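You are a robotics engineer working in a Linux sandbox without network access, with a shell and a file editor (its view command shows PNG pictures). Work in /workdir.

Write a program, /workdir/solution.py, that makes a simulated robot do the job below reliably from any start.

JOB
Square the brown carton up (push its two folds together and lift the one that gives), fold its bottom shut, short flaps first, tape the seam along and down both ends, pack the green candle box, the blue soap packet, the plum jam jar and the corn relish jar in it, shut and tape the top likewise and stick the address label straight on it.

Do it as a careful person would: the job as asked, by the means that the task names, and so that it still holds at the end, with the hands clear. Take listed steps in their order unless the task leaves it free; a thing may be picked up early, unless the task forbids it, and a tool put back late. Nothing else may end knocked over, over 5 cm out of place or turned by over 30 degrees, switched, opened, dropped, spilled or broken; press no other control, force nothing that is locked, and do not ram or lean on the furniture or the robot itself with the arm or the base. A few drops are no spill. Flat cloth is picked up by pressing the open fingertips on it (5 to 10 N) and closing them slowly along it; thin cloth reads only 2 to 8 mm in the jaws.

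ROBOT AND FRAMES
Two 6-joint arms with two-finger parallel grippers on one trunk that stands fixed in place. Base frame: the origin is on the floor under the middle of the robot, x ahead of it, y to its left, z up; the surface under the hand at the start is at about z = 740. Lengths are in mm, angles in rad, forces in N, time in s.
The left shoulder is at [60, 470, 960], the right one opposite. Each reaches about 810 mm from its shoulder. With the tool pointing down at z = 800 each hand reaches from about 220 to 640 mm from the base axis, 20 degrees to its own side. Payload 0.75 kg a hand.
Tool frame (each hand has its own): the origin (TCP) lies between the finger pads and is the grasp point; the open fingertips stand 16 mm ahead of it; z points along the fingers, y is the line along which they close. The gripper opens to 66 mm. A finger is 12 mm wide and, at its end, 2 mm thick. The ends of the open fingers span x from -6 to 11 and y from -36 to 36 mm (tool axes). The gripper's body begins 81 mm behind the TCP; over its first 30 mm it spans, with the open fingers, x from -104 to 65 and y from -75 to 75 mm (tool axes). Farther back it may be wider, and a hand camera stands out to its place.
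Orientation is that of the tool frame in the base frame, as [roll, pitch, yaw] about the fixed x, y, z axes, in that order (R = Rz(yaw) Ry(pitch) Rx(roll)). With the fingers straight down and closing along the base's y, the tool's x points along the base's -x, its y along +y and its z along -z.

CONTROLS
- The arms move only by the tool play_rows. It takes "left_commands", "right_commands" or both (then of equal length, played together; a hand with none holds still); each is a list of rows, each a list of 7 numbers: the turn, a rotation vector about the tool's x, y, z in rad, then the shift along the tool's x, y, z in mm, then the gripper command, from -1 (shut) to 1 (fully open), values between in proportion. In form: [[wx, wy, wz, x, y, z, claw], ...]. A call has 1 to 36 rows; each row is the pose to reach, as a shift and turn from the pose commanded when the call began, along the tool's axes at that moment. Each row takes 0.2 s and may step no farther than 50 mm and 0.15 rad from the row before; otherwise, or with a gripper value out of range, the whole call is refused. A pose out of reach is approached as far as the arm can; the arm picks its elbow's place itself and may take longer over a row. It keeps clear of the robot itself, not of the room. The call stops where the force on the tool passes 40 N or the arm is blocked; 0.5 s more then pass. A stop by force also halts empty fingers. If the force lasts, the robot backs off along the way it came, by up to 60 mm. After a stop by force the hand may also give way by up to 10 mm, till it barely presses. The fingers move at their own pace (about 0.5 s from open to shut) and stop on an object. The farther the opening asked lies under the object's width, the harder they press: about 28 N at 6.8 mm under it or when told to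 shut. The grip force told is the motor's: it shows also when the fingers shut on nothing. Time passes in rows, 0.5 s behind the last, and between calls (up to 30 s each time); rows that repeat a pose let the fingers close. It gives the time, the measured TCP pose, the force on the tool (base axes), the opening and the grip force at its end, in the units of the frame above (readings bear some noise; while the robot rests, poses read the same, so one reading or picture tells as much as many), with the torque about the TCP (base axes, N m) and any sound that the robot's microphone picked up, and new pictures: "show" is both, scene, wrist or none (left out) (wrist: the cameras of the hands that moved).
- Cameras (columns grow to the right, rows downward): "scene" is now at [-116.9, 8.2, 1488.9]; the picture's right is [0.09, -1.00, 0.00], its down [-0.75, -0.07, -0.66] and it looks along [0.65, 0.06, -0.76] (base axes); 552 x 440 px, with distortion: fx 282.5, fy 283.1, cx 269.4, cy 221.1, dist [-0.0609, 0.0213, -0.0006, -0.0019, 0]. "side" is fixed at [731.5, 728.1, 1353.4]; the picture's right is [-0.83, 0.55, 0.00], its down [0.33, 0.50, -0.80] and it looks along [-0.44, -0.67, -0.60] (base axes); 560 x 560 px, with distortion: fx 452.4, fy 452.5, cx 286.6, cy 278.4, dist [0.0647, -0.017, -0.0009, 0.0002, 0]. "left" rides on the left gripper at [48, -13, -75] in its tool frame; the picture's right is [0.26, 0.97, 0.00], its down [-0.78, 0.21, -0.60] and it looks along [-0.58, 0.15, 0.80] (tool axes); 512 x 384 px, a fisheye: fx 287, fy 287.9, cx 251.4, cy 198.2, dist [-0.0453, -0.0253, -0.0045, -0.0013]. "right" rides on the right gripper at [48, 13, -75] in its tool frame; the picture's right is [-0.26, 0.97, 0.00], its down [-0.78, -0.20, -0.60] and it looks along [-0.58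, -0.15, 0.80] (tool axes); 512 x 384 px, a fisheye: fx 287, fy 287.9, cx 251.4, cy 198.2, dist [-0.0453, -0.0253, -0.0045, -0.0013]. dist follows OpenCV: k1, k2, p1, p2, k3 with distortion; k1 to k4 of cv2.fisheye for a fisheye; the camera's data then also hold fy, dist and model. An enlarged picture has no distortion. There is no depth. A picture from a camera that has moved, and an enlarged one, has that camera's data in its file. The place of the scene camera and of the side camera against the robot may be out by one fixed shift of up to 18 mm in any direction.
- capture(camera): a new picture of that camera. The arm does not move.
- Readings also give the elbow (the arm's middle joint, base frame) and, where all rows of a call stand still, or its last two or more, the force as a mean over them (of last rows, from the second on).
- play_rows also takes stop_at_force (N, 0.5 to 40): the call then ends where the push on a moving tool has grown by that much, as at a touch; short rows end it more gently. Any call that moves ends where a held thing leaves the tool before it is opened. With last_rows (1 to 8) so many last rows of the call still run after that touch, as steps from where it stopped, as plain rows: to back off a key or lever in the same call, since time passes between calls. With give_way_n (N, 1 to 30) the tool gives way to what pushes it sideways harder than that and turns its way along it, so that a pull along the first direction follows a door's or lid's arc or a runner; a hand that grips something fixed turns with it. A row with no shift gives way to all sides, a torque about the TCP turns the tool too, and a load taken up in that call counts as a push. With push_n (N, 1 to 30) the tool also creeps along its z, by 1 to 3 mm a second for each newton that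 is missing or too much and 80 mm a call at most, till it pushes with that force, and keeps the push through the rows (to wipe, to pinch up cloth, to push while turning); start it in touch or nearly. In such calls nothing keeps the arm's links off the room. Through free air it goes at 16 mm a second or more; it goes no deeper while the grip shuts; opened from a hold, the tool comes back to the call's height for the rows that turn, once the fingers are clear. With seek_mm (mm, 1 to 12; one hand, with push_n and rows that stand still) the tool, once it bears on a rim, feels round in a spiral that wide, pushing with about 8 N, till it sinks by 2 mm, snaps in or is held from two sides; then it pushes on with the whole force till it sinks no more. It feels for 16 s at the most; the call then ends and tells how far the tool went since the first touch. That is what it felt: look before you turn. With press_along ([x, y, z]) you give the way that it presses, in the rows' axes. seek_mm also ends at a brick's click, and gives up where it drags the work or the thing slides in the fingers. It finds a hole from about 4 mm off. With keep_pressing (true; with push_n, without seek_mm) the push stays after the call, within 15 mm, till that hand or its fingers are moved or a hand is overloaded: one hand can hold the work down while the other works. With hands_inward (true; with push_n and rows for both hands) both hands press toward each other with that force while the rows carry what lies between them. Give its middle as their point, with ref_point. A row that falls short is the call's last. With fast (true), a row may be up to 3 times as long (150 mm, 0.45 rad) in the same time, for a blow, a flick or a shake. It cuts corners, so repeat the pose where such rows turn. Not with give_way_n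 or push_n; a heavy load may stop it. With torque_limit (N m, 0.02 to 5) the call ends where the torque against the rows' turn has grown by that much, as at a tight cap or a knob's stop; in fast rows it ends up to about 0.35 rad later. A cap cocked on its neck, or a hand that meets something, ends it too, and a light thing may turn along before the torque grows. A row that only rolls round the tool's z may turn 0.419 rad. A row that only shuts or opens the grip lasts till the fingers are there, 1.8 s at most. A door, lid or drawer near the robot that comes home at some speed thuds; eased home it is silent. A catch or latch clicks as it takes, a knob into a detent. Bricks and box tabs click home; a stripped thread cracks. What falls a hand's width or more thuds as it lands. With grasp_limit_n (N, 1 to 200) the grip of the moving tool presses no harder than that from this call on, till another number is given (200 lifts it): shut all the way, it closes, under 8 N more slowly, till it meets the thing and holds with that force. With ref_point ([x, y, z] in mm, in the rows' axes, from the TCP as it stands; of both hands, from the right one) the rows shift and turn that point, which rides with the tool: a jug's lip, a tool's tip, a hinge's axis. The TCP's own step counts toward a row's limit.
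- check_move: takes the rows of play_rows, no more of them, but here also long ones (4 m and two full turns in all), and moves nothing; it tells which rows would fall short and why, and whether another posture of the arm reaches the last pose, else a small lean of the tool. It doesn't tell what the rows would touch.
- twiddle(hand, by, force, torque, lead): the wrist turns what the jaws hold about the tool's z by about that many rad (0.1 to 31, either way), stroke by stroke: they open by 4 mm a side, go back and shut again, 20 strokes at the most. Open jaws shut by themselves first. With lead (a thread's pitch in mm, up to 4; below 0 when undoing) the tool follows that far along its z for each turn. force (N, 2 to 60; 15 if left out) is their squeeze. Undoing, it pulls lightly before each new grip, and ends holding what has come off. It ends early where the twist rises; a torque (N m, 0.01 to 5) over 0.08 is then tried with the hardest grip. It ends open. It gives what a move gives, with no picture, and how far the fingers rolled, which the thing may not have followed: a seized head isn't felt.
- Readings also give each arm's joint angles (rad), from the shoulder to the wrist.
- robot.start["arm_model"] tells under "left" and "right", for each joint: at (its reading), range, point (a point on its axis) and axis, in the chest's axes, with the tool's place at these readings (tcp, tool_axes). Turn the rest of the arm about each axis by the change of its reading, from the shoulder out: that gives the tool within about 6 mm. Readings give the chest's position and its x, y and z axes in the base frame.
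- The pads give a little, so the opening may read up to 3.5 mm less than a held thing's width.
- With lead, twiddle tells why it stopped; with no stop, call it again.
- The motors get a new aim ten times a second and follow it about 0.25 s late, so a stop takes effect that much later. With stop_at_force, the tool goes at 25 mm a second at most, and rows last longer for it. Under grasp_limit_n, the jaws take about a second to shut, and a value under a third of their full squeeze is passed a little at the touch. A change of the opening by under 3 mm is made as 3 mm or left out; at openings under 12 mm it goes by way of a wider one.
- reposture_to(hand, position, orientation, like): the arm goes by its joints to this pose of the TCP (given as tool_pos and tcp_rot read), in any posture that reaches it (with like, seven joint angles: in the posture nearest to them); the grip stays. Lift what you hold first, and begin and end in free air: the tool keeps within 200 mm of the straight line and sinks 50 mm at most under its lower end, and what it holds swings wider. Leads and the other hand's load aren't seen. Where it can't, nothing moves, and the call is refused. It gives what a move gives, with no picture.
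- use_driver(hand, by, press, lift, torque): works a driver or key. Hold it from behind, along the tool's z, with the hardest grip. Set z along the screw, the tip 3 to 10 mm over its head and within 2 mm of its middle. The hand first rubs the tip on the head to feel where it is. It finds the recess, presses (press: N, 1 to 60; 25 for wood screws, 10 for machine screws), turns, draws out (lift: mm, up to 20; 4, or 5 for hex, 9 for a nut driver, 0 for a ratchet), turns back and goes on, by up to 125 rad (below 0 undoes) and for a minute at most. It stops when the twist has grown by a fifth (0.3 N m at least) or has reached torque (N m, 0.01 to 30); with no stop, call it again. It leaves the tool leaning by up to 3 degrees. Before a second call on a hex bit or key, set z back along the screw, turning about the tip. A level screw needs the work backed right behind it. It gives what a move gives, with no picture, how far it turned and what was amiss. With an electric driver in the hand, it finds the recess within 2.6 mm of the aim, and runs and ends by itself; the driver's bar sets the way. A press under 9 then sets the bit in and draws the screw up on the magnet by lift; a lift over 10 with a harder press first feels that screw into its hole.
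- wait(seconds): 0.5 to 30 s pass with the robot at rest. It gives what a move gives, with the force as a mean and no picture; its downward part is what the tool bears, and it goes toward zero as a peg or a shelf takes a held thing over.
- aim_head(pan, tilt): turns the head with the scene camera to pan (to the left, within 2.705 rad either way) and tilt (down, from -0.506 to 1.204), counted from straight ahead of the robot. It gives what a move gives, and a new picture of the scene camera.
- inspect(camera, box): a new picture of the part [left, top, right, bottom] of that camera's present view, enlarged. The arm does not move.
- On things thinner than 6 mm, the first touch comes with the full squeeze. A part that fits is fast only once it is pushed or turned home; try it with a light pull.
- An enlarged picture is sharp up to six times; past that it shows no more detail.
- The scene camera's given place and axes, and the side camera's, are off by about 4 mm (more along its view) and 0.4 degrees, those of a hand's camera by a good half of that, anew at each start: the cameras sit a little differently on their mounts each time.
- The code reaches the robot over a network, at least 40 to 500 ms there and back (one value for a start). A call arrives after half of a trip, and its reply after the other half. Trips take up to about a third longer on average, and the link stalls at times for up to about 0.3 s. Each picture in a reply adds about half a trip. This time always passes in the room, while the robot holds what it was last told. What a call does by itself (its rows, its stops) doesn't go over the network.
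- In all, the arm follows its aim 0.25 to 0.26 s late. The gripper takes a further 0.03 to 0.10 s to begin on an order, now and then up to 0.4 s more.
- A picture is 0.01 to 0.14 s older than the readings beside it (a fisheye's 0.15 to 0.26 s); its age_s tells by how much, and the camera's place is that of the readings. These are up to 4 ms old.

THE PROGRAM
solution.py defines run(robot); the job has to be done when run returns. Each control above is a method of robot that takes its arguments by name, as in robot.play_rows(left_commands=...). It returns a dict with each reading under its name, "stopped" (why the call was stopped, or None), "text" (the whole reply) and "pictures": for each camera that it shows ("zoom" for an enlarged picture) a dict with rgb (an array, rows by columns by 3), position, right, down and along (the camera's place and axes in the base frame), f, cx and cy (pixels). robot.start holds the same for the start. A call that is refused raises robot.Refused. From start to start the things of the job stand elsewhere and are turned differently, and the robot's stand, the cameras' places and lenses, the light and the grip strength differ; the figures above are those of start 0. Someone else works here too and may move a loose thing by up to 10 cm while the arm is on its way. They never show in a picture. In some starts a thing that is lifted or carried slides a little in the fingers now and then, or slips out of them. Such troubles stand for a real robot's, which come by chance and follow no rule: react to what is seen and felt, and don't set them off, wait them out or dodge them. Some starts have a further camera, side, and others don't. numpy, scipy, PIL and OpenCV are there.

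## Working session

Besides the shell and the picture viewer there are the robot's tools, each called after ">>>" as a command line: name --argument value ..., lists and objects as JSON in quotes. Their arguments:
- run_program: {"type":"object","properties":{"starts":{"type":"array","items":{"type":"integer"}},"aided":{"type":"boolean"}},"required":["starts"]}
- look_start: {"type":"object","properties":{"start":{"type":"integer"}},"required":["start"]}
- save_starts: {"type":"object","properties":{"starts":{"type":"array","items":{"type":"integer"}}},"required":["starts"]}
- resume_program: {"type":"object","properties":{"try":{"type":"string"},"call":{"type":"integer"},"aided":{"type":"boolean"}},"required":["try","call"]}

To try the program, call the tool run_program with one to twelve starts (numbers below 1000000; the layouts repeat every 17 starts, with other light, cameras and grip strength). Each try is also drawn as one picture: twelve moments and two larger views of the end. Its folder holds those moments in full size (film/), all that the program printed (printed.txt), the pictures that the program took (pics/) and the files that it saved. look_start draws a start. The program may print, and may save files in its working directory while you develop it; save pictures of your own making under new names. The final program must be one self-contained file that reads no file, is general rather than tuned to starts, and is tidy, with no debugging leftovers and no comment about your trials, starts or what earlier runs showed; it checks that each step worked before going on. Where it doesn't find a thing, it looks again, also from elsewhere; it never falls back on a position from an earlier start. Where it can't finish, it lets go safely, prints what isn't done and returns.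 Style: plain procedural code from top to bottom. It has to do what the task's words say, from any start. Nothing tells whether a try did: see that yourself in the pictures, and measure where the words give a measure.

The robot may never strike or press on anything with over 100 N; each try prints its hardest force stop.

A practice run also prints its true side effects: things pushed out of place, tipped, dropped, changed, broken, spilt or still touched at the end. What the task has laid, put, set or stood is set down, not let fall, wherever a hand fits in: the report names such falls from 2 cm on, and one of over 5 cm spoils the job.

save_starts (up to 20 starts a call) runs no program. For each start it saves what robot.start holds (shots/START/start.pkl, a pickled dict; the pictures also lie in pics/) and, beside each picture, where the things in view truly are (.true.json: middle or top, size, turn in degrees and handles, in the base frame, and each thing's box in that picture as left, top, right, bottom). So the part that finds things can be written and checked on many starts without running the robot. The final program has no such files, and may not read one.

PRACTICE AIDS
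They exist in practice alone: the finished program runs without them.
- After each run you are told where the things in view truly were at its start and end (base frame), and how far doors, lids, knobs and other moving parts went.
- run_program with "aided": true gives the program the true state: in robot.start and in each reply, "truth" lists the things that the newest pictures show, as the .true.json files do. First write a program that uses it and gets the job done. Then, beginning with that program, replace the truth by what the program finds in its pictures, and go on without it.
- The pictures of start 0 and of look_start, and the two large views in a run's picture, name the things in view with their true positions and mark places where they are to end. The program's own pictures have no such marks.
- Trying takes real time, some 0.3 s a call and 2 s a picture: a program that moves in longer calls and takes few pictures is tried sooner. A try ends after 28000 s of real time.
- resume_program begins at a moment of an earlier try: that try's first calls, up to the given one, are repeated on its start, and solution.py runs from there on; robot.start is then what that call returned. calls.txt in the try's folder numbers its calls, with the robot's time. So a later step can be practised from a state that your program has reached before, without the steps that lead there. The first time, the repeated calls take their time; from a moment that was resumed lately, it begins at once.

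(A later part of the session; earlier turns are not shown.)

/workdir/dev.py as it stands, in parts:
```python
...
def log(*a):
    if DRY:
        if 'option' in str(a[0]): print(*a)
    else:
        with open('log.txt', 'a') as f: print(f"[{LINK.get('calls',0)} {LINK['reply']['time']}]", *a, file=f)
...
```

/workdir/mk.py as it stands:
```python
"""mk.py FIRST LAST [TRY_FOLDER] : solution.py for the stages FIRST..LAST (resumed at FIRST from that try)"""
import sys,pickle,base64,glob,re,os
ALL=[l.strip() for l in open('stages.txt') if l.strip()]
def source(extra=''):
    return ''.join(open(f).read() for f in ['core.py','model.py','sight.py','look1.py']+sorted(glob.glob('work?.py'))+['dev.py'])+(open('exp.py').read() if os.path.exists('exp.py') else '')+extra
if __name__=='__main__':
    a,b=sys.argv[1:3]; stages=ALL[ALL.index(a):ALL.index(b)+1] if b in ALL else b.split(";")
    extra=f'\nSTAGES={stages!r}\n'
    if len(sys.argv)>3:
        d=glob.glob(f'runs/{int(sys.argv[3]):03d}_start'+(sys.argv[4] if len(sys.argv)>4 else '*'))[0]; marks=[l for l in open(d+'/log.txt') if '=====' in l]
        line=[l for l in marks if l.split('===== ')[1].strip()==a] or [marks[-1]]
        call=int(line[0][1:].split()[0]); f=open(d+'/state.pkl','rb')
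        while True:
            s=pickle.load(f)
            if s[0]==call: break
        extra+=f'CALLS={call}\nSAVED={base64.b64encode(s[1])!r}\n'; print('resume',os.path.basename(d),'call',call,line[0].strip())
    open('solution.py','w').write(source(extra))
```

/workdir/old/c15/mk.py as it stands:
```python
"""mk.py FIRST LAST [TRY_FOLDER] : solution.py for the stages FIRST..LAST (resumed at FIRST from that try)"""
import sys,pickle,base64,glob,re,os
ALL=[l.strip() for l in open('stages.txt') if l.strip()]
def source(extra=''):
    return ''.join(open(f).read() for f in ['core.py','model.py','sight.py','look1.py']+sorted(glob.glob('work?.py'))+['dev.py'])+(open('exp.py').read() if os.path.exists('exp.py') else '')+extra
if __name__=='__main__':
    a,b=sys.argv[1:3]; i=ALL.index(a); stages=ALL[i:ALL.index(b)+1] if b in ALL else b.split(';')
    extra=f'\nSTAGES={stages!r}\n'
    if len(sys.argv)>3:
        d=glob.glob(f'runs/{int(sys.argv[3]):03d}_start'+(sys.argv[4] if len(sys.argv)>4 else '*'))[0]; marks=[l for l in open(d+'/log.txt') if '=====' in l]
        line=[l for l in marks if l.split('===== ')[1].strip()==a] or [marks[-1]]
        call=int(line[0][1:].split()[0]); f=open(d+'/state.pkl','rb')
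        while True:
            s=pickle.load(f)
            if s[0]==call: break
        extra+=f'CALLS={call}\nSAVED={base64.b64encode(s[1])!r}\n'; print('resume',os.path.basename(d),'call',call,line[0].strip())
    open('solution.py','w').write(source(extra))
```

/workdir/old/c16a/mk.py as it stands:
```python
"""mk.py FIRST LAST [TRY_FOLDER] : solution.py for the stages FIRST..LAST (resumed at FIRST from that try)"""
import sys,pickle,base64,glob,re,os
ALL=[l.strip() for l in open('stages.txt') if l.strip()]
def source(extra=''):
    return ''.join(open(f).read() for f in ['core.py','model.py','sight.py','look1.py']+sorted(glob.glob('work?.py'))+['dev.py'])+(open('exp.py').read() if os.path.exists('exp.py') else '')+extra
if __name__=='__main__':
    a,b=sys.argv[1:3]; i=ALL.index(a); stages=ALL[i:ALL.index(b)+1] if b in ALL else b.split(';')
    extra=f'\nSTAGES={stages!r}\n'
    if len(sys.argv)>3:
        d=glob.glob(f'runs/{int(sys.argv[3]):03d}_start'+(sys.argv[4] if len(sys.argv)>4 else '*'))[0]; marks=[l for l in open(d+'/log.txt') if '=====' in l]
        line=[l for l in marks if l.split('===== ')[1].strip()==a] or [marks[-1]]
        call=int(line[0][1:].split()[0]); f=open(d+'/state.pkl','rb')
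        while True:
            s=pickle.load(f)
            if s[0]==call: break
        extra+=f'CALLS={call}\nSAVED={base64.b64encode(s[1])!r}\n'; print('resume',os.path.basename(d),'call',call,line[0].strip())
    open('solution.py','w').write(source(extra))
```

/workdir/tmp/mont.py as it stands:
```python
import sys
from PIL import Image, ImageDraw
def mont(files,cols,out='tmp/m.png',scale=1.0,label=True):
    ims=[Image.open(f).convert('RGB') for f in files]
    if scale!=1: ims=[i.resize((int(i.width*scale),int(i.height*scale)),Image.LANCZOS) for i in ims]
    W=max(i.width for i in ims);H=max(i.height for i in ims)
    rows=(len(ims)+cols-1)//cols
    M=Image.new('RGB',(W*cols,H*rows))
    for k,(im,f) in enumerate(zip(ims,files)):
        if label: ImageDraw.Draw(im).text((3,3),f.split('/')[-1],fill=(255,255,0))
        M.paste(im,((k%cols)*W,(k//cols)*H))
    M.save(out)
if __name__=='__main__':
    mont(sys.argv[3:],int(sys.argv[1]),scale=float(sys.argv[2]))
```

```bash
cd /workdir && awk '/===== seal/{f=1} f' runs/102_start89/log.txt | grep -v option | cut -c1-200 | head -150
```

```text
[173 351.7] ===== seal
[173 351.7] ===== fold_long_flaps()
[176 364.1] look [364.   7.] yaw 34 wall 89 m 0.89 err [-9.  3. -0.  1.] lbf=89 rbf=94
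[180 373.7] folded l: e=[3.3 0.  8. ] F=[0. 2. 8.] gap=0 r: e=[ 7.8 -3.7 12.1] F=[ 3. -2.  8.] gap=0
[181 373.7]    true [378.   3.] yaw 35 wall 88 bbf=90 fbf=89 ftf=2 lbf=90 rbf=94
[183 378.7] holding l: e=[ 2.1 -1.3  6.8] F=[-1.  0.  6.] gap=0 r: e=[ 5.7 -1.6 18.1] F=[7. 4. 7.] gap=66
[185 380.7] look [366.  10.] yaw 33 wall 90 m 0.96 err [-10.   3.  -1.   1.] bbf=88 fbf=90 lbf=90 rbf=93
[185 380.7]    marks [12648. 12031. 10640.]
[185 380.7] ===== bring_gun()
[185 380.7] ===== take_gun()
[189 397.9]    saw tape [446. 418. -97.] m 0.87 err [-5. -4.  0.]
[194 413.5] gun up l: e=[-0.7  0.7 -5. ] F=[ 0. -1. -7.] gap=22 r: e=[ 3.7 -0.4 18.1] F=[6. 3. 7.] gap=66
[195 419.2]    roller [-159.   24.   10.] lag [0, 1, 16] F [-2, -5, 5] 21.8 
[200 424.0]    held [ 1. -0.  2. -0. -3.  1.] m 0.63 roller [-161.   -8.  -18.] err c [-5.  8. -5.] h [-5.  8. -4.]
[204 428.1]    held [ 1.  0.  2. -1. -3.  1.] m 0.77 roller [-165.    5.  -21.] err c [-5.  7. -6.] h [-4.  8. -5.]
[204 428.1] ===== tape_near_end()
[208 434.7]    roller [-140.    4.  -52.] lag [-2, 0, -3] F [2, 5, 6] 21.8 
[209 436.4]    roller [-128.    3.  -50.] lag [6, -1, -4] F [7, 5, 6] 22.4 
[210 437.5]    roller [-120.    4.  -49.] lag [6, -1, -4] F [7, 5, 5] 23.0 
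[211 439.5]    roller [-149.    2.  -16.] lag [-1, 1, -4] F [0, -1, 8] 21.8 
[214 441.8]    held [ 2. -1.  1. -0. -4.  0.] m 0.74 roller [-167.    3.  -21.] err c [-5.  8. -4.] h [-5.  8. -5.]
[215 444.9]    roller [-144.    4.  -52.] lag [2, 1, -3] F [3, 6, 7] 21.8 
[216 446.6]    roller [-130.    4.  -51.] lag [8, -1, -4] F [6, 5, 4] 22.4 
[217 447.6]    roller [-122.    5.  -51.] lag [8, -1, -2] F [6, 4, 4] 22.7 
[218 448.7]    roller [-113.    4.  -48.] lag [8, -1, -3] F [5, 1, 2] 23.4 
[219 450.8]    roller [-150.    3.  -16.] lag [0, 0, -4] F [1, 0, 8] 21.8 
[221 451.8]    held [ 4. -1. -1.  0. -5.  1.] m 0.75 roller [-164.    1.  -21.] err c [-6.  9. -2.] h [-6. 10. -2.]
[222 455.0]    roller [-143.    4.  -54.] lag [0, 1, -1] F [3, 5, 7] 21.8 
[223 456.7]    roller [-131.    5.  -52.] lag [8, -2, -3] F [6, 6, 6] 22.1 
[224 457.8]    roller [-122.    4.  -50.] lag [8, -2, -4] F [5, 2, 4] 22.7 
[225 458.9]    roller [-112.    4.  -48.] lag [7, -2, -4] F [4, 0, 2] 23.7 
[226 460.0]    roller [-102.    3.  -49.] lag [8, 0, 0] F [4, 2, 2] 24.3 
[227 461.0]    roller [-93.   4. -47.] lag [8, 0, 1] F [5, 1, 1] 25.3 
[228 463.1]    roller [-152.    4.  -17.] lag [2, 0, -3] F [0, 0, 8] 21.8 
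[231 465.3]    held [ 5. -2. -3.  0. -6.  1.] m 0.69 roller [-164.    4.  -21.] err c [-7. 11. -0.] h [-8. 11.  0.]
[232 471.1]    roller [-116.    5.   26.] lag [0, -2, -2] F [2, 5, 4] 21.8 
[232 471.1] ===== tape_along()
[233 471.1] look [365.   8.] yaw 33 wall 89 m 0.81 err [-9.  2. -1.  0.] bbf=90 fbf=90 lbf=95 rbf=93
[238 476.0]    held [10. -3. -4. -1. -5.  0.] m 0.73 roller [-118.   10.   24.] err c [-8. 13.  2.] h [-8. 13.  1.]
[241 479.0]    held [12. -3. -4. -2. -5.  0.] m 0.76 roller [-112.    9.   26.] err c [-7. 12. -0.] h [-7. 12. -0.]
[242 481.0]    roller [-111.    8.   20.] lag [-1, 0, 2] F [-1, 2, 2] 21.8 
[243 482.0]    roller [-111.    8.   17.] lag [-1, 1, 1] F [1, 0, 1] 21.8 
[244 483.1]    roller [-111.    8.   14.] lag [-1, 1, 0] F [0, 1, 2] 21.8 
[245 484.1]    roller [-110.    6.   14.] lag [-2, 1, -4] F [1, 0, -1] 21.8 
[246 484.1] !! ['heard: rip']
[246 485.2]    roller [-110.    5.   13.] lag [-2, 0, -7] F [1, 0, -3] 21.8 heard: rip
[247 486.2]    roller [-110.    4.   13.] lag [-2, 0, -11] F [2, 0, -5] 21.8 
[248 487.3]    roller [-111.    2.   13.] lag [-2, -1, -15] F [0, 0, -6] 21.8 
[249 488.4]    roller [-111.    1.   13.] lag [-2, -2, -19] F [1, -1, -9] 21.8 
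[250 488.4] !! ['heard: rip']
[250 490.1]    roller [-94.   3.  13.] lag [-1, -3, -19] F [2, 4, -2] 21.8 heard: rip
[252 493.4] !! ['heard: rip']
[252 495.5]    roller [-50.   3.  13.] lag [-1, -3, -19] F [3, 5, -2] 21.8 heard: rip
[253 495.5] !! ['heard: rip']
[253 497.8]    roller [-8.  5. 13.] lag [-1, -4, -19] F [1, 5, -1] 21.8 heard: rip
[254 497.8] !! ['heard: rip']
[254 499.9]    roller [31.  3. 12.] lag [-1, -3, -19] F [2, -5, -6] 21.8 heard: rip
[255 499.9] !! ['heard: rip']
[255 501.9]    roller [73.  4. 12.] lag [0, -3, -18] F [3, -4, -5] 21.8 heard: rip
[256 501.9] !! ['heard: rip']
[256 504.0]    roller [121.   5.  10.] lag [-3, -2, -16] F [1, -4, 0] 21.8 heard: rip
[256 504.0] ===== tape_far_end()
[257 504.0] look [364.   8.] yaw 33 wall 90 m 0.94 err [-10.   2.  -1.   1.] bbf=90 fbf=90 lbf=93 rbf=94
[259 512.3] look [363.   7.] yaw 33 wall 89 m 0.93 err [-10.   2.  -1.   0.] bbf=90 fbf=90 lbf=92 rbf=94
[263 517.8]    roller [124.   2.  31.] lag [-3, -1, -1] F [3, -6, 5] 21.8 
[264 523.9]    roller [156.   1.  23.] lag [-5, -1, -2] F [6, -4, 3] 21.8 
[265 523.9] look [363.   8.] yaw 33 wall 90 m 0.86 err [-10.   3.  -1.   0.] bbf=90 fbf=90 lbf=92 rbf=94
[267 526.8]    held [10.  2.  1.  2. -6.  1.] m 0.58 roller [159.  -8.  12.] err c [-4.  7. -4.] h [-4.  8. -4.]
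[268 528.6]    roller [158.   0.  24.] lag [-5, -2, -6] F [-4, 4, 6] 21.8 
[271 531.1]    held [ 8.  4.  2.  2. -6.  1.] m 0.58 roller [155.  -3.   4.] err c [-2.  5. -6.] h [-2.  7. -5.]
[272 534.8]    roller [119.  -4.   9.] lag [-1, 1, -7] F [-4, 5, 4] 21.8 
[273 535.9]    roller [118.  -4.   9.] lag [-1, 1, -7] F [-5, 5, 4] 21.8 
[274 535.9] !! ['heard: rip, rip']
[274 539.7]    roller [134.  -0.  -7.] lag [-15, -6, -7] F [-10, 4, 7] 25.0 heard: rip, rip
[275 541.0]    roller [129.   0.  -9.] lag [-15, -7, -6] F [-11, 4, 6] 25.6 
[276 545.1]    roller [130.  -0. -17.] lag [-11, -5, -5] F [-10, 5, 7] 25.6 
[277 546.6]    roller [124.   0. -19.] lag [-14, -6, -4] F [-10, 5, 6] 26.2 
[278 549.7]    roller [118.  -2. -54.] lag [-10, -3, -6] F [-2, -3, 0] 26.6 
[279 556.8]    roller [157.  -1.  32.] lag [3, 0, -2] F [0, -1, 8] 26.2 
[280 560.9]    roller [149.  -2.  22.] lag [1, 1, 1] F [5, -4, 4] 26.2 
[281 560.9] look [369.  14.] yaw 34 wall 90 m 0.86 err [-10.   3.  -0.   1.] bbf=90 fbf=90 rbf=93
[283 563.2]    held [ 3. -2.  1.  2. -4. 11.] m 0.51 roller [154.   5.  -4.] err c [-0.  7.  6.] h [-0.  7. -3.]
[284 565.5]    roller [152.  -2.  20.] lag [0, 2, -1] F [-1, 1, 2] 26.2 
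[286 566.8]    held [ 6.  2.  1.  3. -5. 15.] m 0.56 roller [153.  -6. -12.] err c [-4.  7. -2.] h [-4.  8. -4.]
[291 572.0]    held [ 5.  4.  2.  3. -5. 16.] m 0.62 roller [154.   1.   0.] err c [-2.  6. -5.] h [-3.  7. -5.]
[293 573.9]    held [ 3.  3.  2.  3. -6. 16.] m 0.61 roller [155.  -0.   4.] err c [-1.  5. -6.] h [-2.  7. -6.]
[294 573.9] !! ['heard: snap']
[294 577.7]    roller [118.   1.   1.] lag [0, 0, -3] F [-5, 5, 5] 25.3 heard: snap
[295 578.8]    roller [118.   1.   1.] lag [0, 0, -3] F [-5, 5, 6] 25.3 
[296 582.6]    roller [117.   0.  -5.] lag [1, 0, -4] F [-6, 4, 6] 24.6 
[297 583.7]    roller [117.   1.  -6.] lag [1, 0, -4] F [-5, 4, 7] 24.6 
[298 587.6]    roller [119.   1. -12.] lag [-1, 0, -3] F [-4, 5, 7] 24.0 
[299 588.7]    roller [119.   1. -12.] lag [-1, 0, -3] F [-5, 5, 6] 24.0 
[300 592.6]    roller [118.   0. -20.] lag [0, 1, -3] F [-4, 5, 6] 23.7 
[301 593.7]    roller [118.   0. -19.] lag [0, 0, -3] F [-5, 5, 6] 23.7 
[302 597.6]    roller [118.   0. -26.] lag [0, 0, -3] F [-4, 5, 6] 23.0 
[303 598.7]    roller [118.   0. -26.] lag [0, 0, -3] F [-5, 5, 7] 23.0 
[304 601.3]    roller [117.  -2. -47.] lag [0, 2, -8] F [2, -3, 0] 21.8 
[305 601.3] !! ['heard: rip']
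[305 608.5]    roller [160.   0.  32.] lag [2, 0, -2] F [0, 0, 8] 21.8 heard: rip
[306 612.4]    roller [151.   0.  24.] lag [0, 0, -2] F [4, -4, 3] 21.8 
[307 612.4] look [375.  19.] yaw 33 wall 89 m 0.81 err [-9.  3.  0.  0.] bbf=90 fbf=90 rbf=93
[309 614.7]    held [ 1. -0.  3.  3. -4.  6.] m 0.47 roller [144.   4.  64.] err c [-3.  5. -7.] h [ 1.  7. -0.]
[310 617.1]    roller [152.   1.  23.] lag [1, 0, -2] F [4, -5, 3] 21.8 
[312 618.3]    held [ 2.  3.  2.  2. -3.  1.] m 0.58 roller [148.   3.  19.] err c [-2.  6. -5.] h [-2.  7. -5.]
[314 620.5]    held [ 3.  3.  2.  2. -4.  1.] m 0.59 roller [151.   0.   4.] err c [-3.  6. -5.] h [-2.  8. -5.]
[315 624.1]    roller [119.  -1.   9.] lag [-2, 0, -7] F [-5, 5, 4] 21.8 
[316 625.1]    roller [119.  -1.   9.] lag [-2, 0, -7] F [-3, 5, 4] 21.8 
[317 625.1] !! ['heard: rip']
[317 629.0]    roller [135.   3. -11.] lag [-16, -8, -3] F [-11, 3, 6] 24.3 heard: rip
[318 629.0] !! ['heard: rip']
[318 630.7]    roller [124.   3. -12.] lag [-16, -8, -4] F [-12, 5, 5] 26.2 heard: rip
[319 635.2]    roller [125.   2. -17.] lag [-7, -4, -2] F [-8, 4, 7] 26.6 
[320 636.9]    roller [120.   3. -20.] lag [-15, -8, -4] F [-11, 5, 7] 26.6 
[321 639.9]    roller [116.   0. -55.] lag [-12, -5, -6] F [-3, -3, 1] 26.6 
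[323 650.6]    roller [107.   1. -33.] lag [-9, -6, -9] F [-8, 5, 2] 26.6 
[324 650.6] !! ['heard: snap']
[324 654.1]    roller [162.  30.  51.] lag [2, -1, -1] F [-1, 0, 7] 24.3 heard: snap
[325 655.6] ===== put_gun_back()
[329 660.8]    held [ 7.  1.  1.  1. -6.  2.] m 0.53 roller [246. 280.  21.] err c [-4.  7. -3.] h [ 2.  8. -5.]
[341 702.1] look [380.  25.] yaw 33 wall 90 m 0.90 err [-9.  3. -1.  0.] 
[341 702.1]    tape [ 0. -0.  0. 10.  9.  8.  9.  8.  9.  8.  9.  8.  9.  9.  8.  8.  8.  7.  8.]
[341 702.1]    tape [21. 20. 18.]
[342 702.1]    saw tape [442. 421. -96.] m 0.71 err [-9. -1.  0.]
[342 702.1]    saw candle [300. 369. -98.] m 0.54 err [-9.  5.  1.]
[342 702.1]    saw soap [303. 247.   7.] m 0.61 err [-11.   2.   3.]
[342 702.1]    saw jam [220. 350.   0.] m 0.67 err [-8.  2.  0.]
[342 702.1]    saw relish [213. 237.   0.] m 0.59 err [-10.   2.   0.]
[344 711.4] look [379.  25.] yaw 33 wall 90 m 0.91 err [-9.  3. -1.  1.] bbf=90 fbf=90 lbf=90 rbf=93
[349 718.9] ===== bring_gun()
[349 718.9] ===== take_gun()
[353 731.6]    saw tape [446. 418. -95.] m 0.88 err [-5. -4.  1.]
[358 746.7] gun up l: e=[-0.3  2.2 -6.7] F=[ 1.  0. -8.] gap=22 r: e=[-1.3  4.9 17.1] F=[-3. -5. 11.] gap=66
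[359 752.2]    roller [-162.   24.   14.] lag [2, 1, 13] F [-2, -4, 4] 21.8 
[363 755.9]    held [ 0.  1.  1. -0. -3.  0.] m 0.64 roller [-162.   -5.  -21.] err c [-4.  7. -5.] h [-4.  7. -6.]
[365 757.7]    held [ 1.  1.  1. -1. -2.  0.] m 0.77 roller [-165.    7.  -22.] err c [-4.  7. -6.] h [-3.  7. -6.]
[365 757.7] ===== tape_near_end()
[368 763.2]    roller [-143.    6.  -57.] lag [-1, 0, 2] F [2, 5, 6] 21.8 
[369 764.9]    roller [-128.    6.  -55.] lag [6, -1, 1] F [5, 5, 6] 21.8 
[370 766.0]    roller [-120.    6.  -54.] lag [6, -2, 1] F [5, 4, 5] 22.4 
[371 767.1]    roller [-109.    6.  -52.] lag [6, -2, 1] F [5, 3, 6] 23.4 
[372 769.2]    roller [-149.    5.  -20.] lag [0, 0, 0] F [1, 1, 7] 21.8 
[375 771.5]    held [ 2. -0.  1. -0. -3.  0.] m 0.72 roller [-166.    1.  -22.] err c [-5.  8. -4.] h [-4.  7. -5.]
[377 773.5]    held [ 1. -0.  1. -0. -3. -0.] m 0.70 roller [-167.    5.  -20.] err c [-5.  8. -4.] h [-5.  7. -4.]
[378 776.5]    roller [-144.    5.  -56.] lag [0, 0, 1] F [2, 6, 6] 21.8 
[379 778.3]    roller [-130.    6.  -55.] lag [6, -2, 0] F [5, 5, 6] 21.8 
[380 779.4]    roller [-121.    5.  -52.] lag [6, -2, -1] F [5, 2, 4] 22.4 
[381 780.4]    roller [-112.    6.  -51.] lag [7, -3, 0] F [5, 2, 3] 23.0 
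[382 781.5]    roller [-103.    5.  -48.] lag [7, -3, -2] F [5, 1, 3] 24.0 
[383 783.5]    roller [-153.    4.  -19.] lag [1, 0, -1] F [0, 1, 8] 21.8 
```

```bash
cd /workdir && awk '/^\[383 /{f=1} f' runs/102_start89/log.txt | grep -v -e option -e 'saw ' | grep -E "=====|TROUBLE|tape \[|look|stopped|snap" | cut -c1-170 | head -90; cat tmp/snp.py; cat tmp/pic.py; cat tmp/tp.py | head -30
```

```text
[407 815.4] ===== tape_along()
[408 815.4] look [384.  30.] yaw 33 wall 89 m 0.81 err [-5.  3.  0.  0.] bbf=90 fbf=90 lbf=90 rbf=93
[428 844.9] ===== tape_far_end()
[429 844.9] look [384.  30.] yaw 34 wall 90 m 0.87 err [-7.  2.  1.  1.] bbf=90 fbf=90 lbf=91 rbf=93
[431 851.9] look [384.  29.] yaw 34 wall 89 m 0.84 err [-7.  2.  1.  0.] bbf=90 fbf=90 lbf=91 rbf=93
[436 862.5] look [380.  29.] yaw 33 wall 89 m 0.84 err [-9.  3.  0.  0.] bbf=90 fbf=90 lbf=91 rbf=93
[454 900.4] look [386.  35.] yaw 34 wall 90 m 0.83 err [-10.   2.  -0.   1.] bbf=90 fbf=90 rbf=93
[469 934.5] look [390.  43.] yaw 34 wall 90 m 0.84 err [-9.  3. -0.  1.] bbf=90 fbf=90 rbf=93
[487 971.8] !! ['heard: snap']
[487 975.1]    roller [163.  31.  50.] lag [0, -1, 0] F [0, 0, 7] 25.9 heard: snap
[488 976.5] ===== put_gun_back()
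[505 1024.2] look [394.  53.] yaw 34 wall 90 m 0.91 err [-10.   3.  -0.   0.] 
[505 1024.2]    tape [ 0. -0. -0.  9.  8.  8.  8.  8.  8.  9.  9.  8.  8.  8.  8.  7.  7.  7.  7.]
[505 1024.2]    tape [20. 19. 18.]
[509 1034.8] look [394.  52.] yaw 34 wall 90 m 0.88 err [-9.  3. -0.  1.] bbf=90 fbf=90 lbf=90 rbf=93
[514 1042.0] ===== bring_gun()
[514 1042.0] ===== take_gun()
[532 1083.2] ===== tape_near_end()
[567 1133.2] ===== tape_along()
[568 1133.2] look [397.  57.] yaw 34 wall 89 m 0.87 err [-8.  3. -0.  0.] bbf=90 fbf=90 lbf=90 rbf=93
[591 1166.0] ===== tape_far_end()
[592 1166.0] look [395.  56.] yaw 33 wall 90 m 0.90 err [-10.   3.  -1.   1.] bbf=90 fbf=90 lbf=90 rbf=93
[594 1173.3] look [395.  55.] yaw 33 wall 89 m 0.89 err [-11.   2.  -1.   0.] bbf=90 fbf=90 lbf=90 rbf=93
[601 1186.2] look [394.  56.] yaw 33 wall 89 m 0.80 err [-10.   2.  -1.   0.] bbf=90 fbf=90 lbf=90 rbf=93
[617 1223.4] look [398.  61.] yaw 34 wall 90 m 0.84 err [-9.  3. -0.  1.] bbf=90 fbf=90 rbf=93
[632 1258.4] look [398.  71.] yaw 34 wall 89 m 0.87 err [-10.   2.  -0.   0.] bbf=90 fbf=90 rbf=93
[648 1297.9] ===== put_gun_back()
[649 1297.9] !! ['heard: snap']
[665 1345.1] look [399.  82.] yaw 34 wall 90 m 0.91 err [-10.   2.  -0.   0.] 
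[665 1345.1]    tape [20.  0. -0.  9.  9.  9.  9.  8.  9.  8.  8.  8.  8.  7.  7.  7.  7.  7.  8.]
[665 1345.1]    tape [19. 19. 17.]
[665 1345.1] TROUBLE the tape does not cover the seam and both ends seal:2283
[673 1355.9] look [399.  82.] yaw 34 wall 90 m 0.92 err [-10.   2.  -0.   0.] 
[680 1371.7] look [399.  82.] yaw 34 wall 90 m 0.91 err [-10.   2.  -0.  -0.] 
[680 1371.7]    tape [21.  0.  0. 10.  9.  9.  9.  9.  9.  8.  8.  8.  8.  8.  7.  7.  7.  7.  7.]
[680 1371.7]    tape [19. 19. 18.]
[684 1382.6] look [399.  82.] yaw 34 wall 90 m 0.89 err [-9.  3. -0.  1.] bbf=90 fbf=90 lbf=90 rbf=93
[690 1390.8] ===== bring_gun()
[690 1390.8] ===== take_gun()
[698 1408.5] !! ['stopped in row 7 (left hand): the held thing left the tool; the commanded pose is now the measured one']
[698 1411.2] TROUBLE stopped in row 7 (left hand): the held thing left the tool; the commanded pose is now the measured one seal:2286 tape_seam:1852 g:2415 bring_gun:1720
[708 1437.4] look [399.  86.] yaw 34 wall 90 m 0.90 err [-11.   2.  -0.  -0.] 
[715 1453.2] look [399.  86.] yaw 34 wall 90 m 0.92 err [-10.   2.  -0.  -0.] 
[715 1453.2]    tape [21.  1. -0.  9.  9.  9.  9.  9.  9.  9.  8.  8.  8.  8.  7.  7.  7.  8.  8.]
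[715 1453.2]    tape [20. 18. 17.]
[719 1464.0] look [399.  86.] yaw 34 wall 90 m 0.92 err [-9.  3. -0.  1.] bbf=90 fbf=90 lbf=90 rbf=93
[723 1470.0] ===== bring_gun()
[723 1470.0] ===== take_gun()
[741 1511.4] ===== tape_near_end()
[780 1565.0] ===== tape_along()
[781 1565.0] look [404.  90.] yaw 34 wall 89 m 0.86 err [-6.  4.  0.  0.] bbf=90 fbf=90 lbf=90 rbf=93
[798 1584.7] TROUBLE the right hand cannot reach [467. 122. 967.] seal:2286 tape_seam:1854 g:2415 tape_along:1760 move:282 play:252 commands_for:236
[803 1591.8] ===== put_gun_back()
[804 1591.8] !! ['heard: snap']
[821 1638.7] look [401.  87.] yaw 34 wall 89 m 0.91 err [-10.   2.  -0.   0.] 
[828 1654.6] look [401.  87.] yaw 34 wall 89 m 0.90 err [-10.   2.  -0.  -0.] 
[828 1654.6]    tape [22. -0.  0.  9.  9.  9.  9.  9.  9.  8.  8.  8.  8.  7.  7.  7.  7.  7.  7.]
[828 1654.6]    tape [20. 18. 19.]
[832 1665.6] look [402.  87.] yaw 34 wall 90 m 0.93 err [-9.  2. -0.  1.] bbf=90 fbf=90 lbf=90 rbf=93
[836 1671.8] ===== bring_gun()
[836 1671.8] ===== take_gun()
[855 1714.0] ===== tape_near_end()
[884 1757.4] ===== tape_along()
[885 1757.4] look [406.  89.] yaw 34 wall 89 m 0.84 err [-7.  3. -0.  0.] bbf=90 fbf=90 lbf=90 rbf=93
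[902 1776.6] TROUBLE the right hand cannot reach [470. 122. 967.] seal:2286 tape_seam:1854 g:2415 tape_along:1760 move:282 play:252 commands_for:236
[907 1783.3] ===== put_gun_back()
[908 1783.3] !! ['heard: snap']
[920 1827.2] TROUBLE given up
import sys,re,glob
for run in map(int,sys.argv[1:]):
  for d in sorted(glob.glob(f'/workdir/runs/{run:03d}_start*')):
    start=int(d.split('start')[1]); L=open(d+'/log.txt').read().split('\n')
    for i,l in enumerate(L):
        if '===== tape_near_end' in l:
            j=[k for k in range(i,len(L)) if '===== tape_far_end' in L[k] or 'TROUBLE' in L[k]][0]
            a=[k for k in range(i,j) if '===== tape_along' in L[k]]
            if not a: continue
            fin=[m for m in L[i:] if '   tape [' in m]
            pr=[m for m in L[i:a[0]] if '  roller' in m][-2]
            h=[m for m in L[i:a[0]] if ' held' in m][-1]
            print(run,start,'up' if '#' in l else 'st',re.sub(' +',' ',fin[0].split('tape')[1])[:14] if fin else '','|',re.sub(' +',' ',pr.split('roller')[1]),'|', 'SNAP' if any('snap' in m for m in L[i:j]) else '', re.sub(' +',' ',h.split('err c')[1].split('h')[0]), re.sub(' +',' ',[m for m in L[i:a[0]] if '  roller' in m][-1].split(']')[-1])[5:])
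"""pic.py RUN START COLS SCALE call... : montage of the zooms taken at those calls"""
import sys,glob; sys.path.insert(0,'/workdir/tmp'); from mont import mont
def files(run,start,calls):
    d=glob.glob(f'/workdir/runs/{int(run):03d}_start{start}')[0]; L=[l.split() for l in open(d+'/calls.txt')]
    cs=[int(l[0]) for l in L if l[3] in('inspect','capture','aim_head')]; fs=[f for f in sorted(glob.glob(d+'/pics/*.png')) if '/000_' not in f]
    m=dict(zip(cs[::-1],fs[::-1])); return [m[min(m,key=lambda k:abs(k-int(c)))] for c in calls]
if __name__=='__main__': mont(files(sys.argv[1],sys.argv[2],sys.argv[5:]),int(sys.argv[3]),'/workdir/tmp/m.png',float(sys.argv[4]))
"""offline: pictures of a run with the program's state at that time"""
import sys; sys.path.insert(0,'/workdir'); sys.path.insert(0,'/workdir/tmp')
import mk,glob,json,pickle,numpy as np,cv2
from pic import files
exec(compile(mk.source(),'sol','exec'))
def log(*a): print(*a)
def unpickle(f):
    f=open(f,'rb')
    while True:
        try: yield pickle.load(f)
        except EOFError: return
def shots(run,start):
    S=list(_shots(run,start)); CASTS.clear()
    for x in S[:18]:
        cam=files(run,start,[x[0]])[0].split('_')[-1][:-4]
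        if cam not in CASTS: x[4]()
    return S
def _shots(run,start):
    d=glob.glob(f'/workdir/runs/{run:03d}_start{start}')[0]
    for call,stage,truth,arms,box in unpickle(d+'/truth.pkl'):
        def get(call=call,box=box):
            f=files(run,start,[call])[0]; raw=json.load(open(f[:-3]+'json')); raw['rgb']=cv2.imread(f)[...,::-1].copy()
            from vis import load
            cam=f.split('_')[-1][:-4]; p=develop({'pictures':{cam:load(f) if 'position' not in raw else raw}},cam); WORLD.update(blocks={},things=dict(box['things']),box=dict(box)); ERRORS.update(box['errors'])
            return moved(p,p['position'],ERRORS['scene']) if 'zoom' in f else p
        yield call,stage,{t['name']:t for t in truth},box,get
def state(run,start,call):
    for c,b in unpickle(glob.glob(f'/workdir/runs/{run:03d}_start{start}')[0]+'/state.pkl'):
        if c==call: a,w,e=pickle.loads(b); ARM.update(a); WORLD.clear(); WORLD.update(w); ERRORS.update(e); LINK['stage']=''; return
    raise KeyError(call)
```

```bash
cd /workdir && export OMP_NUM_THREADS=1 && python3 tmp/snp.py 102 | cut -c1-220; ls runs/102_start89/pics | head -80 | tr '\n' ' '
```

```text
  File "/workdir/tmp/snp.py", line 12, in <module>
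    h=[m for m in L[i:a[0]] if ' held' in m][-1]
      ~~~~~~~~~~~~~~~~~~~~~~~~~~~~~~~~~~~~~~^^^^
IndexError: list index out of range
```

```bash
cd /workdir && export OMP_NUM_THREADS=1 && cat > tmp/ne.py <<'E'
import sys,re,glob
sq=lambda s: re.sub(r'\[ ','[',re.sub(' +',' ',s)).replace('. ',' ').replace('.]',']')
for run in map(int,sys.argv[1:]):
  for d in sorted(glob.glob(f'/workdir/runs/{run:03d}_start*')):
    start=int(d.split('start')[1]); L=open(d+'/log.txt').read().split('\n')
    for i,l in enumerate(L):
        if '===== tape_near_end' in l:
            j=[k for k in range(i+1,len(L)) if '=====' in L[k] or 'TROUBLE' in L[k]][0]
            fin=[m for m in L[i:] if '   tape [' in m]
            h=[m for m in L[:i] if ' held' in m][-1]
            lk=[m for m in L[:i] if ' look ' in m][-1]
            rs=[m for m in L[i:j] if '  roller' in m]
            tries=1+sum(' held' in m and ' held' not in L[i+k-1] for k,m in enumerate(L[i:j]))
            first=[k for k,m in enumerate(rs) if 'rip' in m]
            import numpy as np
            yaw=float(lk.split('yaw')[1].split()[0]); rel=''
            if 'err' in lk and 'err c' in h:
                e=np.array(lk.split('err [')[1].split(']')[0].split(),float); ec=np.array(h.split('err c [')[1].split(']')[0].split(),float)
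                c,s=np.cos(np.radians(yaw)),np.sin(np.radians(yaw)); rel=(ec-[c*e[0]+s*e[1],-s*e[0]+c*e[1],0]).round()
            print(run,start,'up' if '#' in l else 'st',f'yaw {yaw:.0f}','tries',tries,sq(fin[0].split('tape')[1])[:10] if fin else '','rel',rel,'|',first[:1],sq(rs[first[0]].split('roller')[1]) if first else sq(rs[2].split('roller')[1]))
E
python3 tmp/ne.py 102; python3 tmp/pic.py 102 89 3 1.0 204 214 231 341 665 856
```

```text
102 101 st yaw 39 tries 1  [16 16 17 rel [  4.  -3. -14.] | [2]  [-122 5 -52] lag [8, -2, -1] F [8, 5, 7] 22.7 heard: rip
102 101 up yaw 44 tries 4  [16 16 13 rel [  1.  -1. -12.] | [2]  [-124 7 -35] lag [8, -4, -3] F [7, 3, 6] 22.3 heard: rip
102 76 st yaw 36 tries 4  [21 22 22 rel [-1. -1. -9.] | [7]  [-114 5 -51] lag [10, -2, 0] F [7, 5, 6] 23.7 heard: rip
102 76 up yaw 44 tries 3  [21 22 22 rel [ -1.  -2. -10.] | [13]  [-107 2 -27] lag [10, -1, -7] F [8, 5, 7] 24.1 heard: rip
102 78 st yaw 33 tries 1  [23 22 21 rel [ 1.  0. -8.] | [2]  [-127 5 -55] lag [11, -1, 1] F [7, 6, 7] 22.2 heard: rip
102 78 up yaw 47 tries 1  [12 12 12 rel [-0. -0. -8.] | [2]  [-128 6 -35] lag [11, -4, -3] F [9, 5, 8] 22.2 heard: rip
102 80 st yaw 39 tries 1  [16 16 15 rel [ 2. -1. -7.] | [1]  [-133 6 -52] lag [9, -2, -2] F [8, 5, 7] 21.6 heard: rip
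102 80 up yaw 43 tries 1  [15 14 14 rel [-0.  1. -7.] | [1]  [-133 5 -37] lag [9, -3, -2] F [9, 6, 7] 21.6 heard: rip
102 87 st yaw 37 tries 1  [19 19 19 rel [  2.  -2. -10.] | [2]  [-126 6 -49] lag [9, -3, -4] F [8, 7, 6] 22.2 heard: rip
102 87 up yaw 45 tries 1  [15 15 15 rel [  6.  -6. -17.] | [3]  [-114 6 -35] lag [9, -3, 0] F [8, 4, 7] 22.9 heard: rip
102 88 st yaw 35 tries 2  [20 20 20 rel [  2.  -3. -12.] | [7]  [-113 5 -51] lag [8, -1, 0] F [7, 5, 6] 23.7 heard: rip
102 88 up yaw 46 tries 4  [15 14 13 rel [ -0.  -2. -10.] | [8]  [-107 8 -32] lag [11, -6, -1] F [8, 4, 8] 24.1 heard: rip
102 89 st yaw 33 tries 4  [0 -0 0 1 rel [ 2. -1. -6.] | []  [-120 4 -49] lag [6, -1, -4] F [7, 5, 5] 23.0 
102 89 st yaw 33 tries 4  [0 -0 -0  rel [ 2. -0. -6.] | []  [-120 6 -54] lag [6, -2, 1] F [5, 4, 5] 22.4 
102 89 st yaw 34 tries 4  [20 0 -0  rel [-1.  1. -1.] | [16]  [-117 5 26] lag [1, -1, -2] F [2, 6, 6] 21.8 heard: rip
102 89 st yaw 34 tries 4  [22 -0 0  rel [ 1.  0. -4.] | [18]  [-118 4 26] lag [3, 1, -2] F [1, 5, 4] 21.8 heard: rip
102 89 st yaw 34 tries 4  rel [ 1.  2. -4.] | [16]  [-118 6 27] lag [1, 0, -3] F [1, 5, 4] 21.8 heard: rip
102 90 st yaw 45 tries 3  [13 13 12 rel [ 4. -0. -2.] | [14]  [-91 7 -43] lag [8, -4, 2] F [9, 6, 5] 25.2 heard: rip
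102 91 st yaw 35 tries 4  [19 -0 -1 rel [ 2.  0. -4.] | [18]  [-118 7 24] lag [1, -2, 0] F [3, 5, 6] 21.8 heard: rip
102 91 st yaw 37 tries 1  [19 17 18 rel [  5.  -5. -10.] | [2]  [-125 5 -54] lag [8, -2, 1] F [7, 4, 6] 22.0 heard: rip
102 91 up yaw 42 tries 1  [17 15 14 rel [ 2. -1. -5.] | [2]  [-127 6 -35] lag [11, -3, -3] F [8, 5, 8] 21.8 heard: rip
102 92 st yaw 34 tries 1  [18 18 18 rel [ 0. -0. -6.] | [1]  [-135 5 -56] lag [10, -1, 2] F [7, 4, 6] 21.8 heard: rip
102 92 up yaw 44 tries 1  [15 15 15 rel [  1.  -0. -10.] | [2]  [-127 5 -35] lag [10, -4, -3] F [7, 5, 7] 22.1 heard: rip
102 94 st yaw 37 tries 1  [21 21 22 rel [  2.  -0. -13.] | [1]  [-131 6 -54] lag [8, -2, 0] F [8, 6, 8] 21.7 heard: rip
102 94 up yaw 43 tries 1  [16 18 17 rel [ -0.   2. -11.] | [2]  [-125 7 -35] lag [9, -3, -2] F [8, 5, 8] 22.0 heard: rip
```

View /workdir/tmp/m.png

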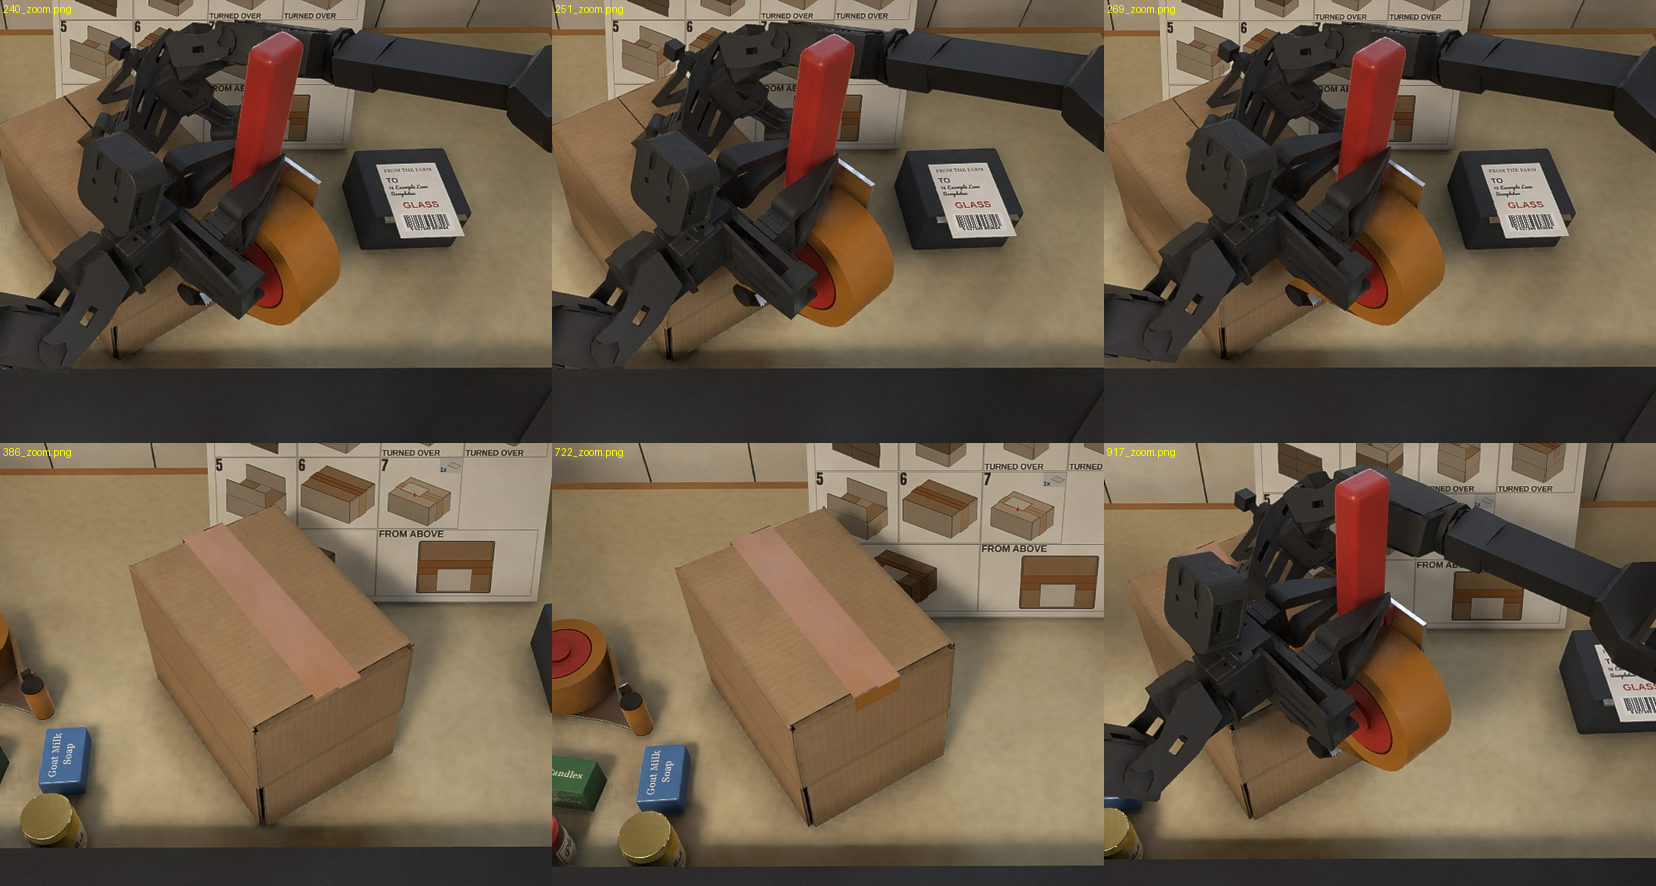

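```bash
cd /workdir && ls runs/102_start89/film runs/102_start90/film; python3 tmp/mont.py 2 1.0 start0/pics/000_side.png $(ls runs/102_start89/film/*.png | sed -n 4p) ; grep -n "def at\b\|def at(\|def where\|def set_box\|def box_axes" -A8 model.py | head -70
```

```text
runs/102_start89/film:
00_0s.png
01_60s.png
02_101s.png
03_167s.png
04_272s.png
05_435s.png
06_601s.png
07_837s.png
08_1035s.png
09_1278s.png
10_1496s.png
11_1828s.png

runs/102_start90/film:
00_0s.png
01_38s.png
02_87s.png
03_136s.png
04_214s.png
05_309s.png
06_485s.png
07_664s.png
08_821s.png
09_965s.png
10_1189s.png
11_1374s.png
13:def box_axes():
14-    u = WORLD['box']['u']
15-    return u, np.cross(Z, u)
16-
17-
18:def set_box(**changes):
19-    """Note how the carton is: its state, its middle on the table, u and the walls' angle."""
20-    box = WORLD.setdefault('box', {})
21-    box.update(changes)
22-    box['middle'] = np.r_[box['middle'][:2], TABLE]
23-    u, n = box_axes()
24-    length = LONG + SHORT * abs(cosd(box['wall'])) + 2 * CARD
25-    width = SHORT * sind(box['wall']) + 2 * CARD
26-    if box['state'] == 'lying':
--
35:def at(a, b, c):
36-    u, n = box_axes()
37-    return WORLD['box']['middle'] + a * u + b * n + (RIM[WORLD['box']['state']] - TABLE + c) * Z
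38-
39-
40:def where(point):
41-    return np.array([*box_axes(), Z]) @ (point - at(0, 0, 0))
42-
43-
44-def on_long_flap(side, a, r, fold):
45-    """A point on a long flap's outer face, r from its crease; side=1 is the left arm's side."""
46-    return at(a, side * (SHORT / 2 + 1 - r * sind(fold) + 2 * cosd(fold)),
47-              r * cosd(fold) + 2 * sind(fold))
48-
```

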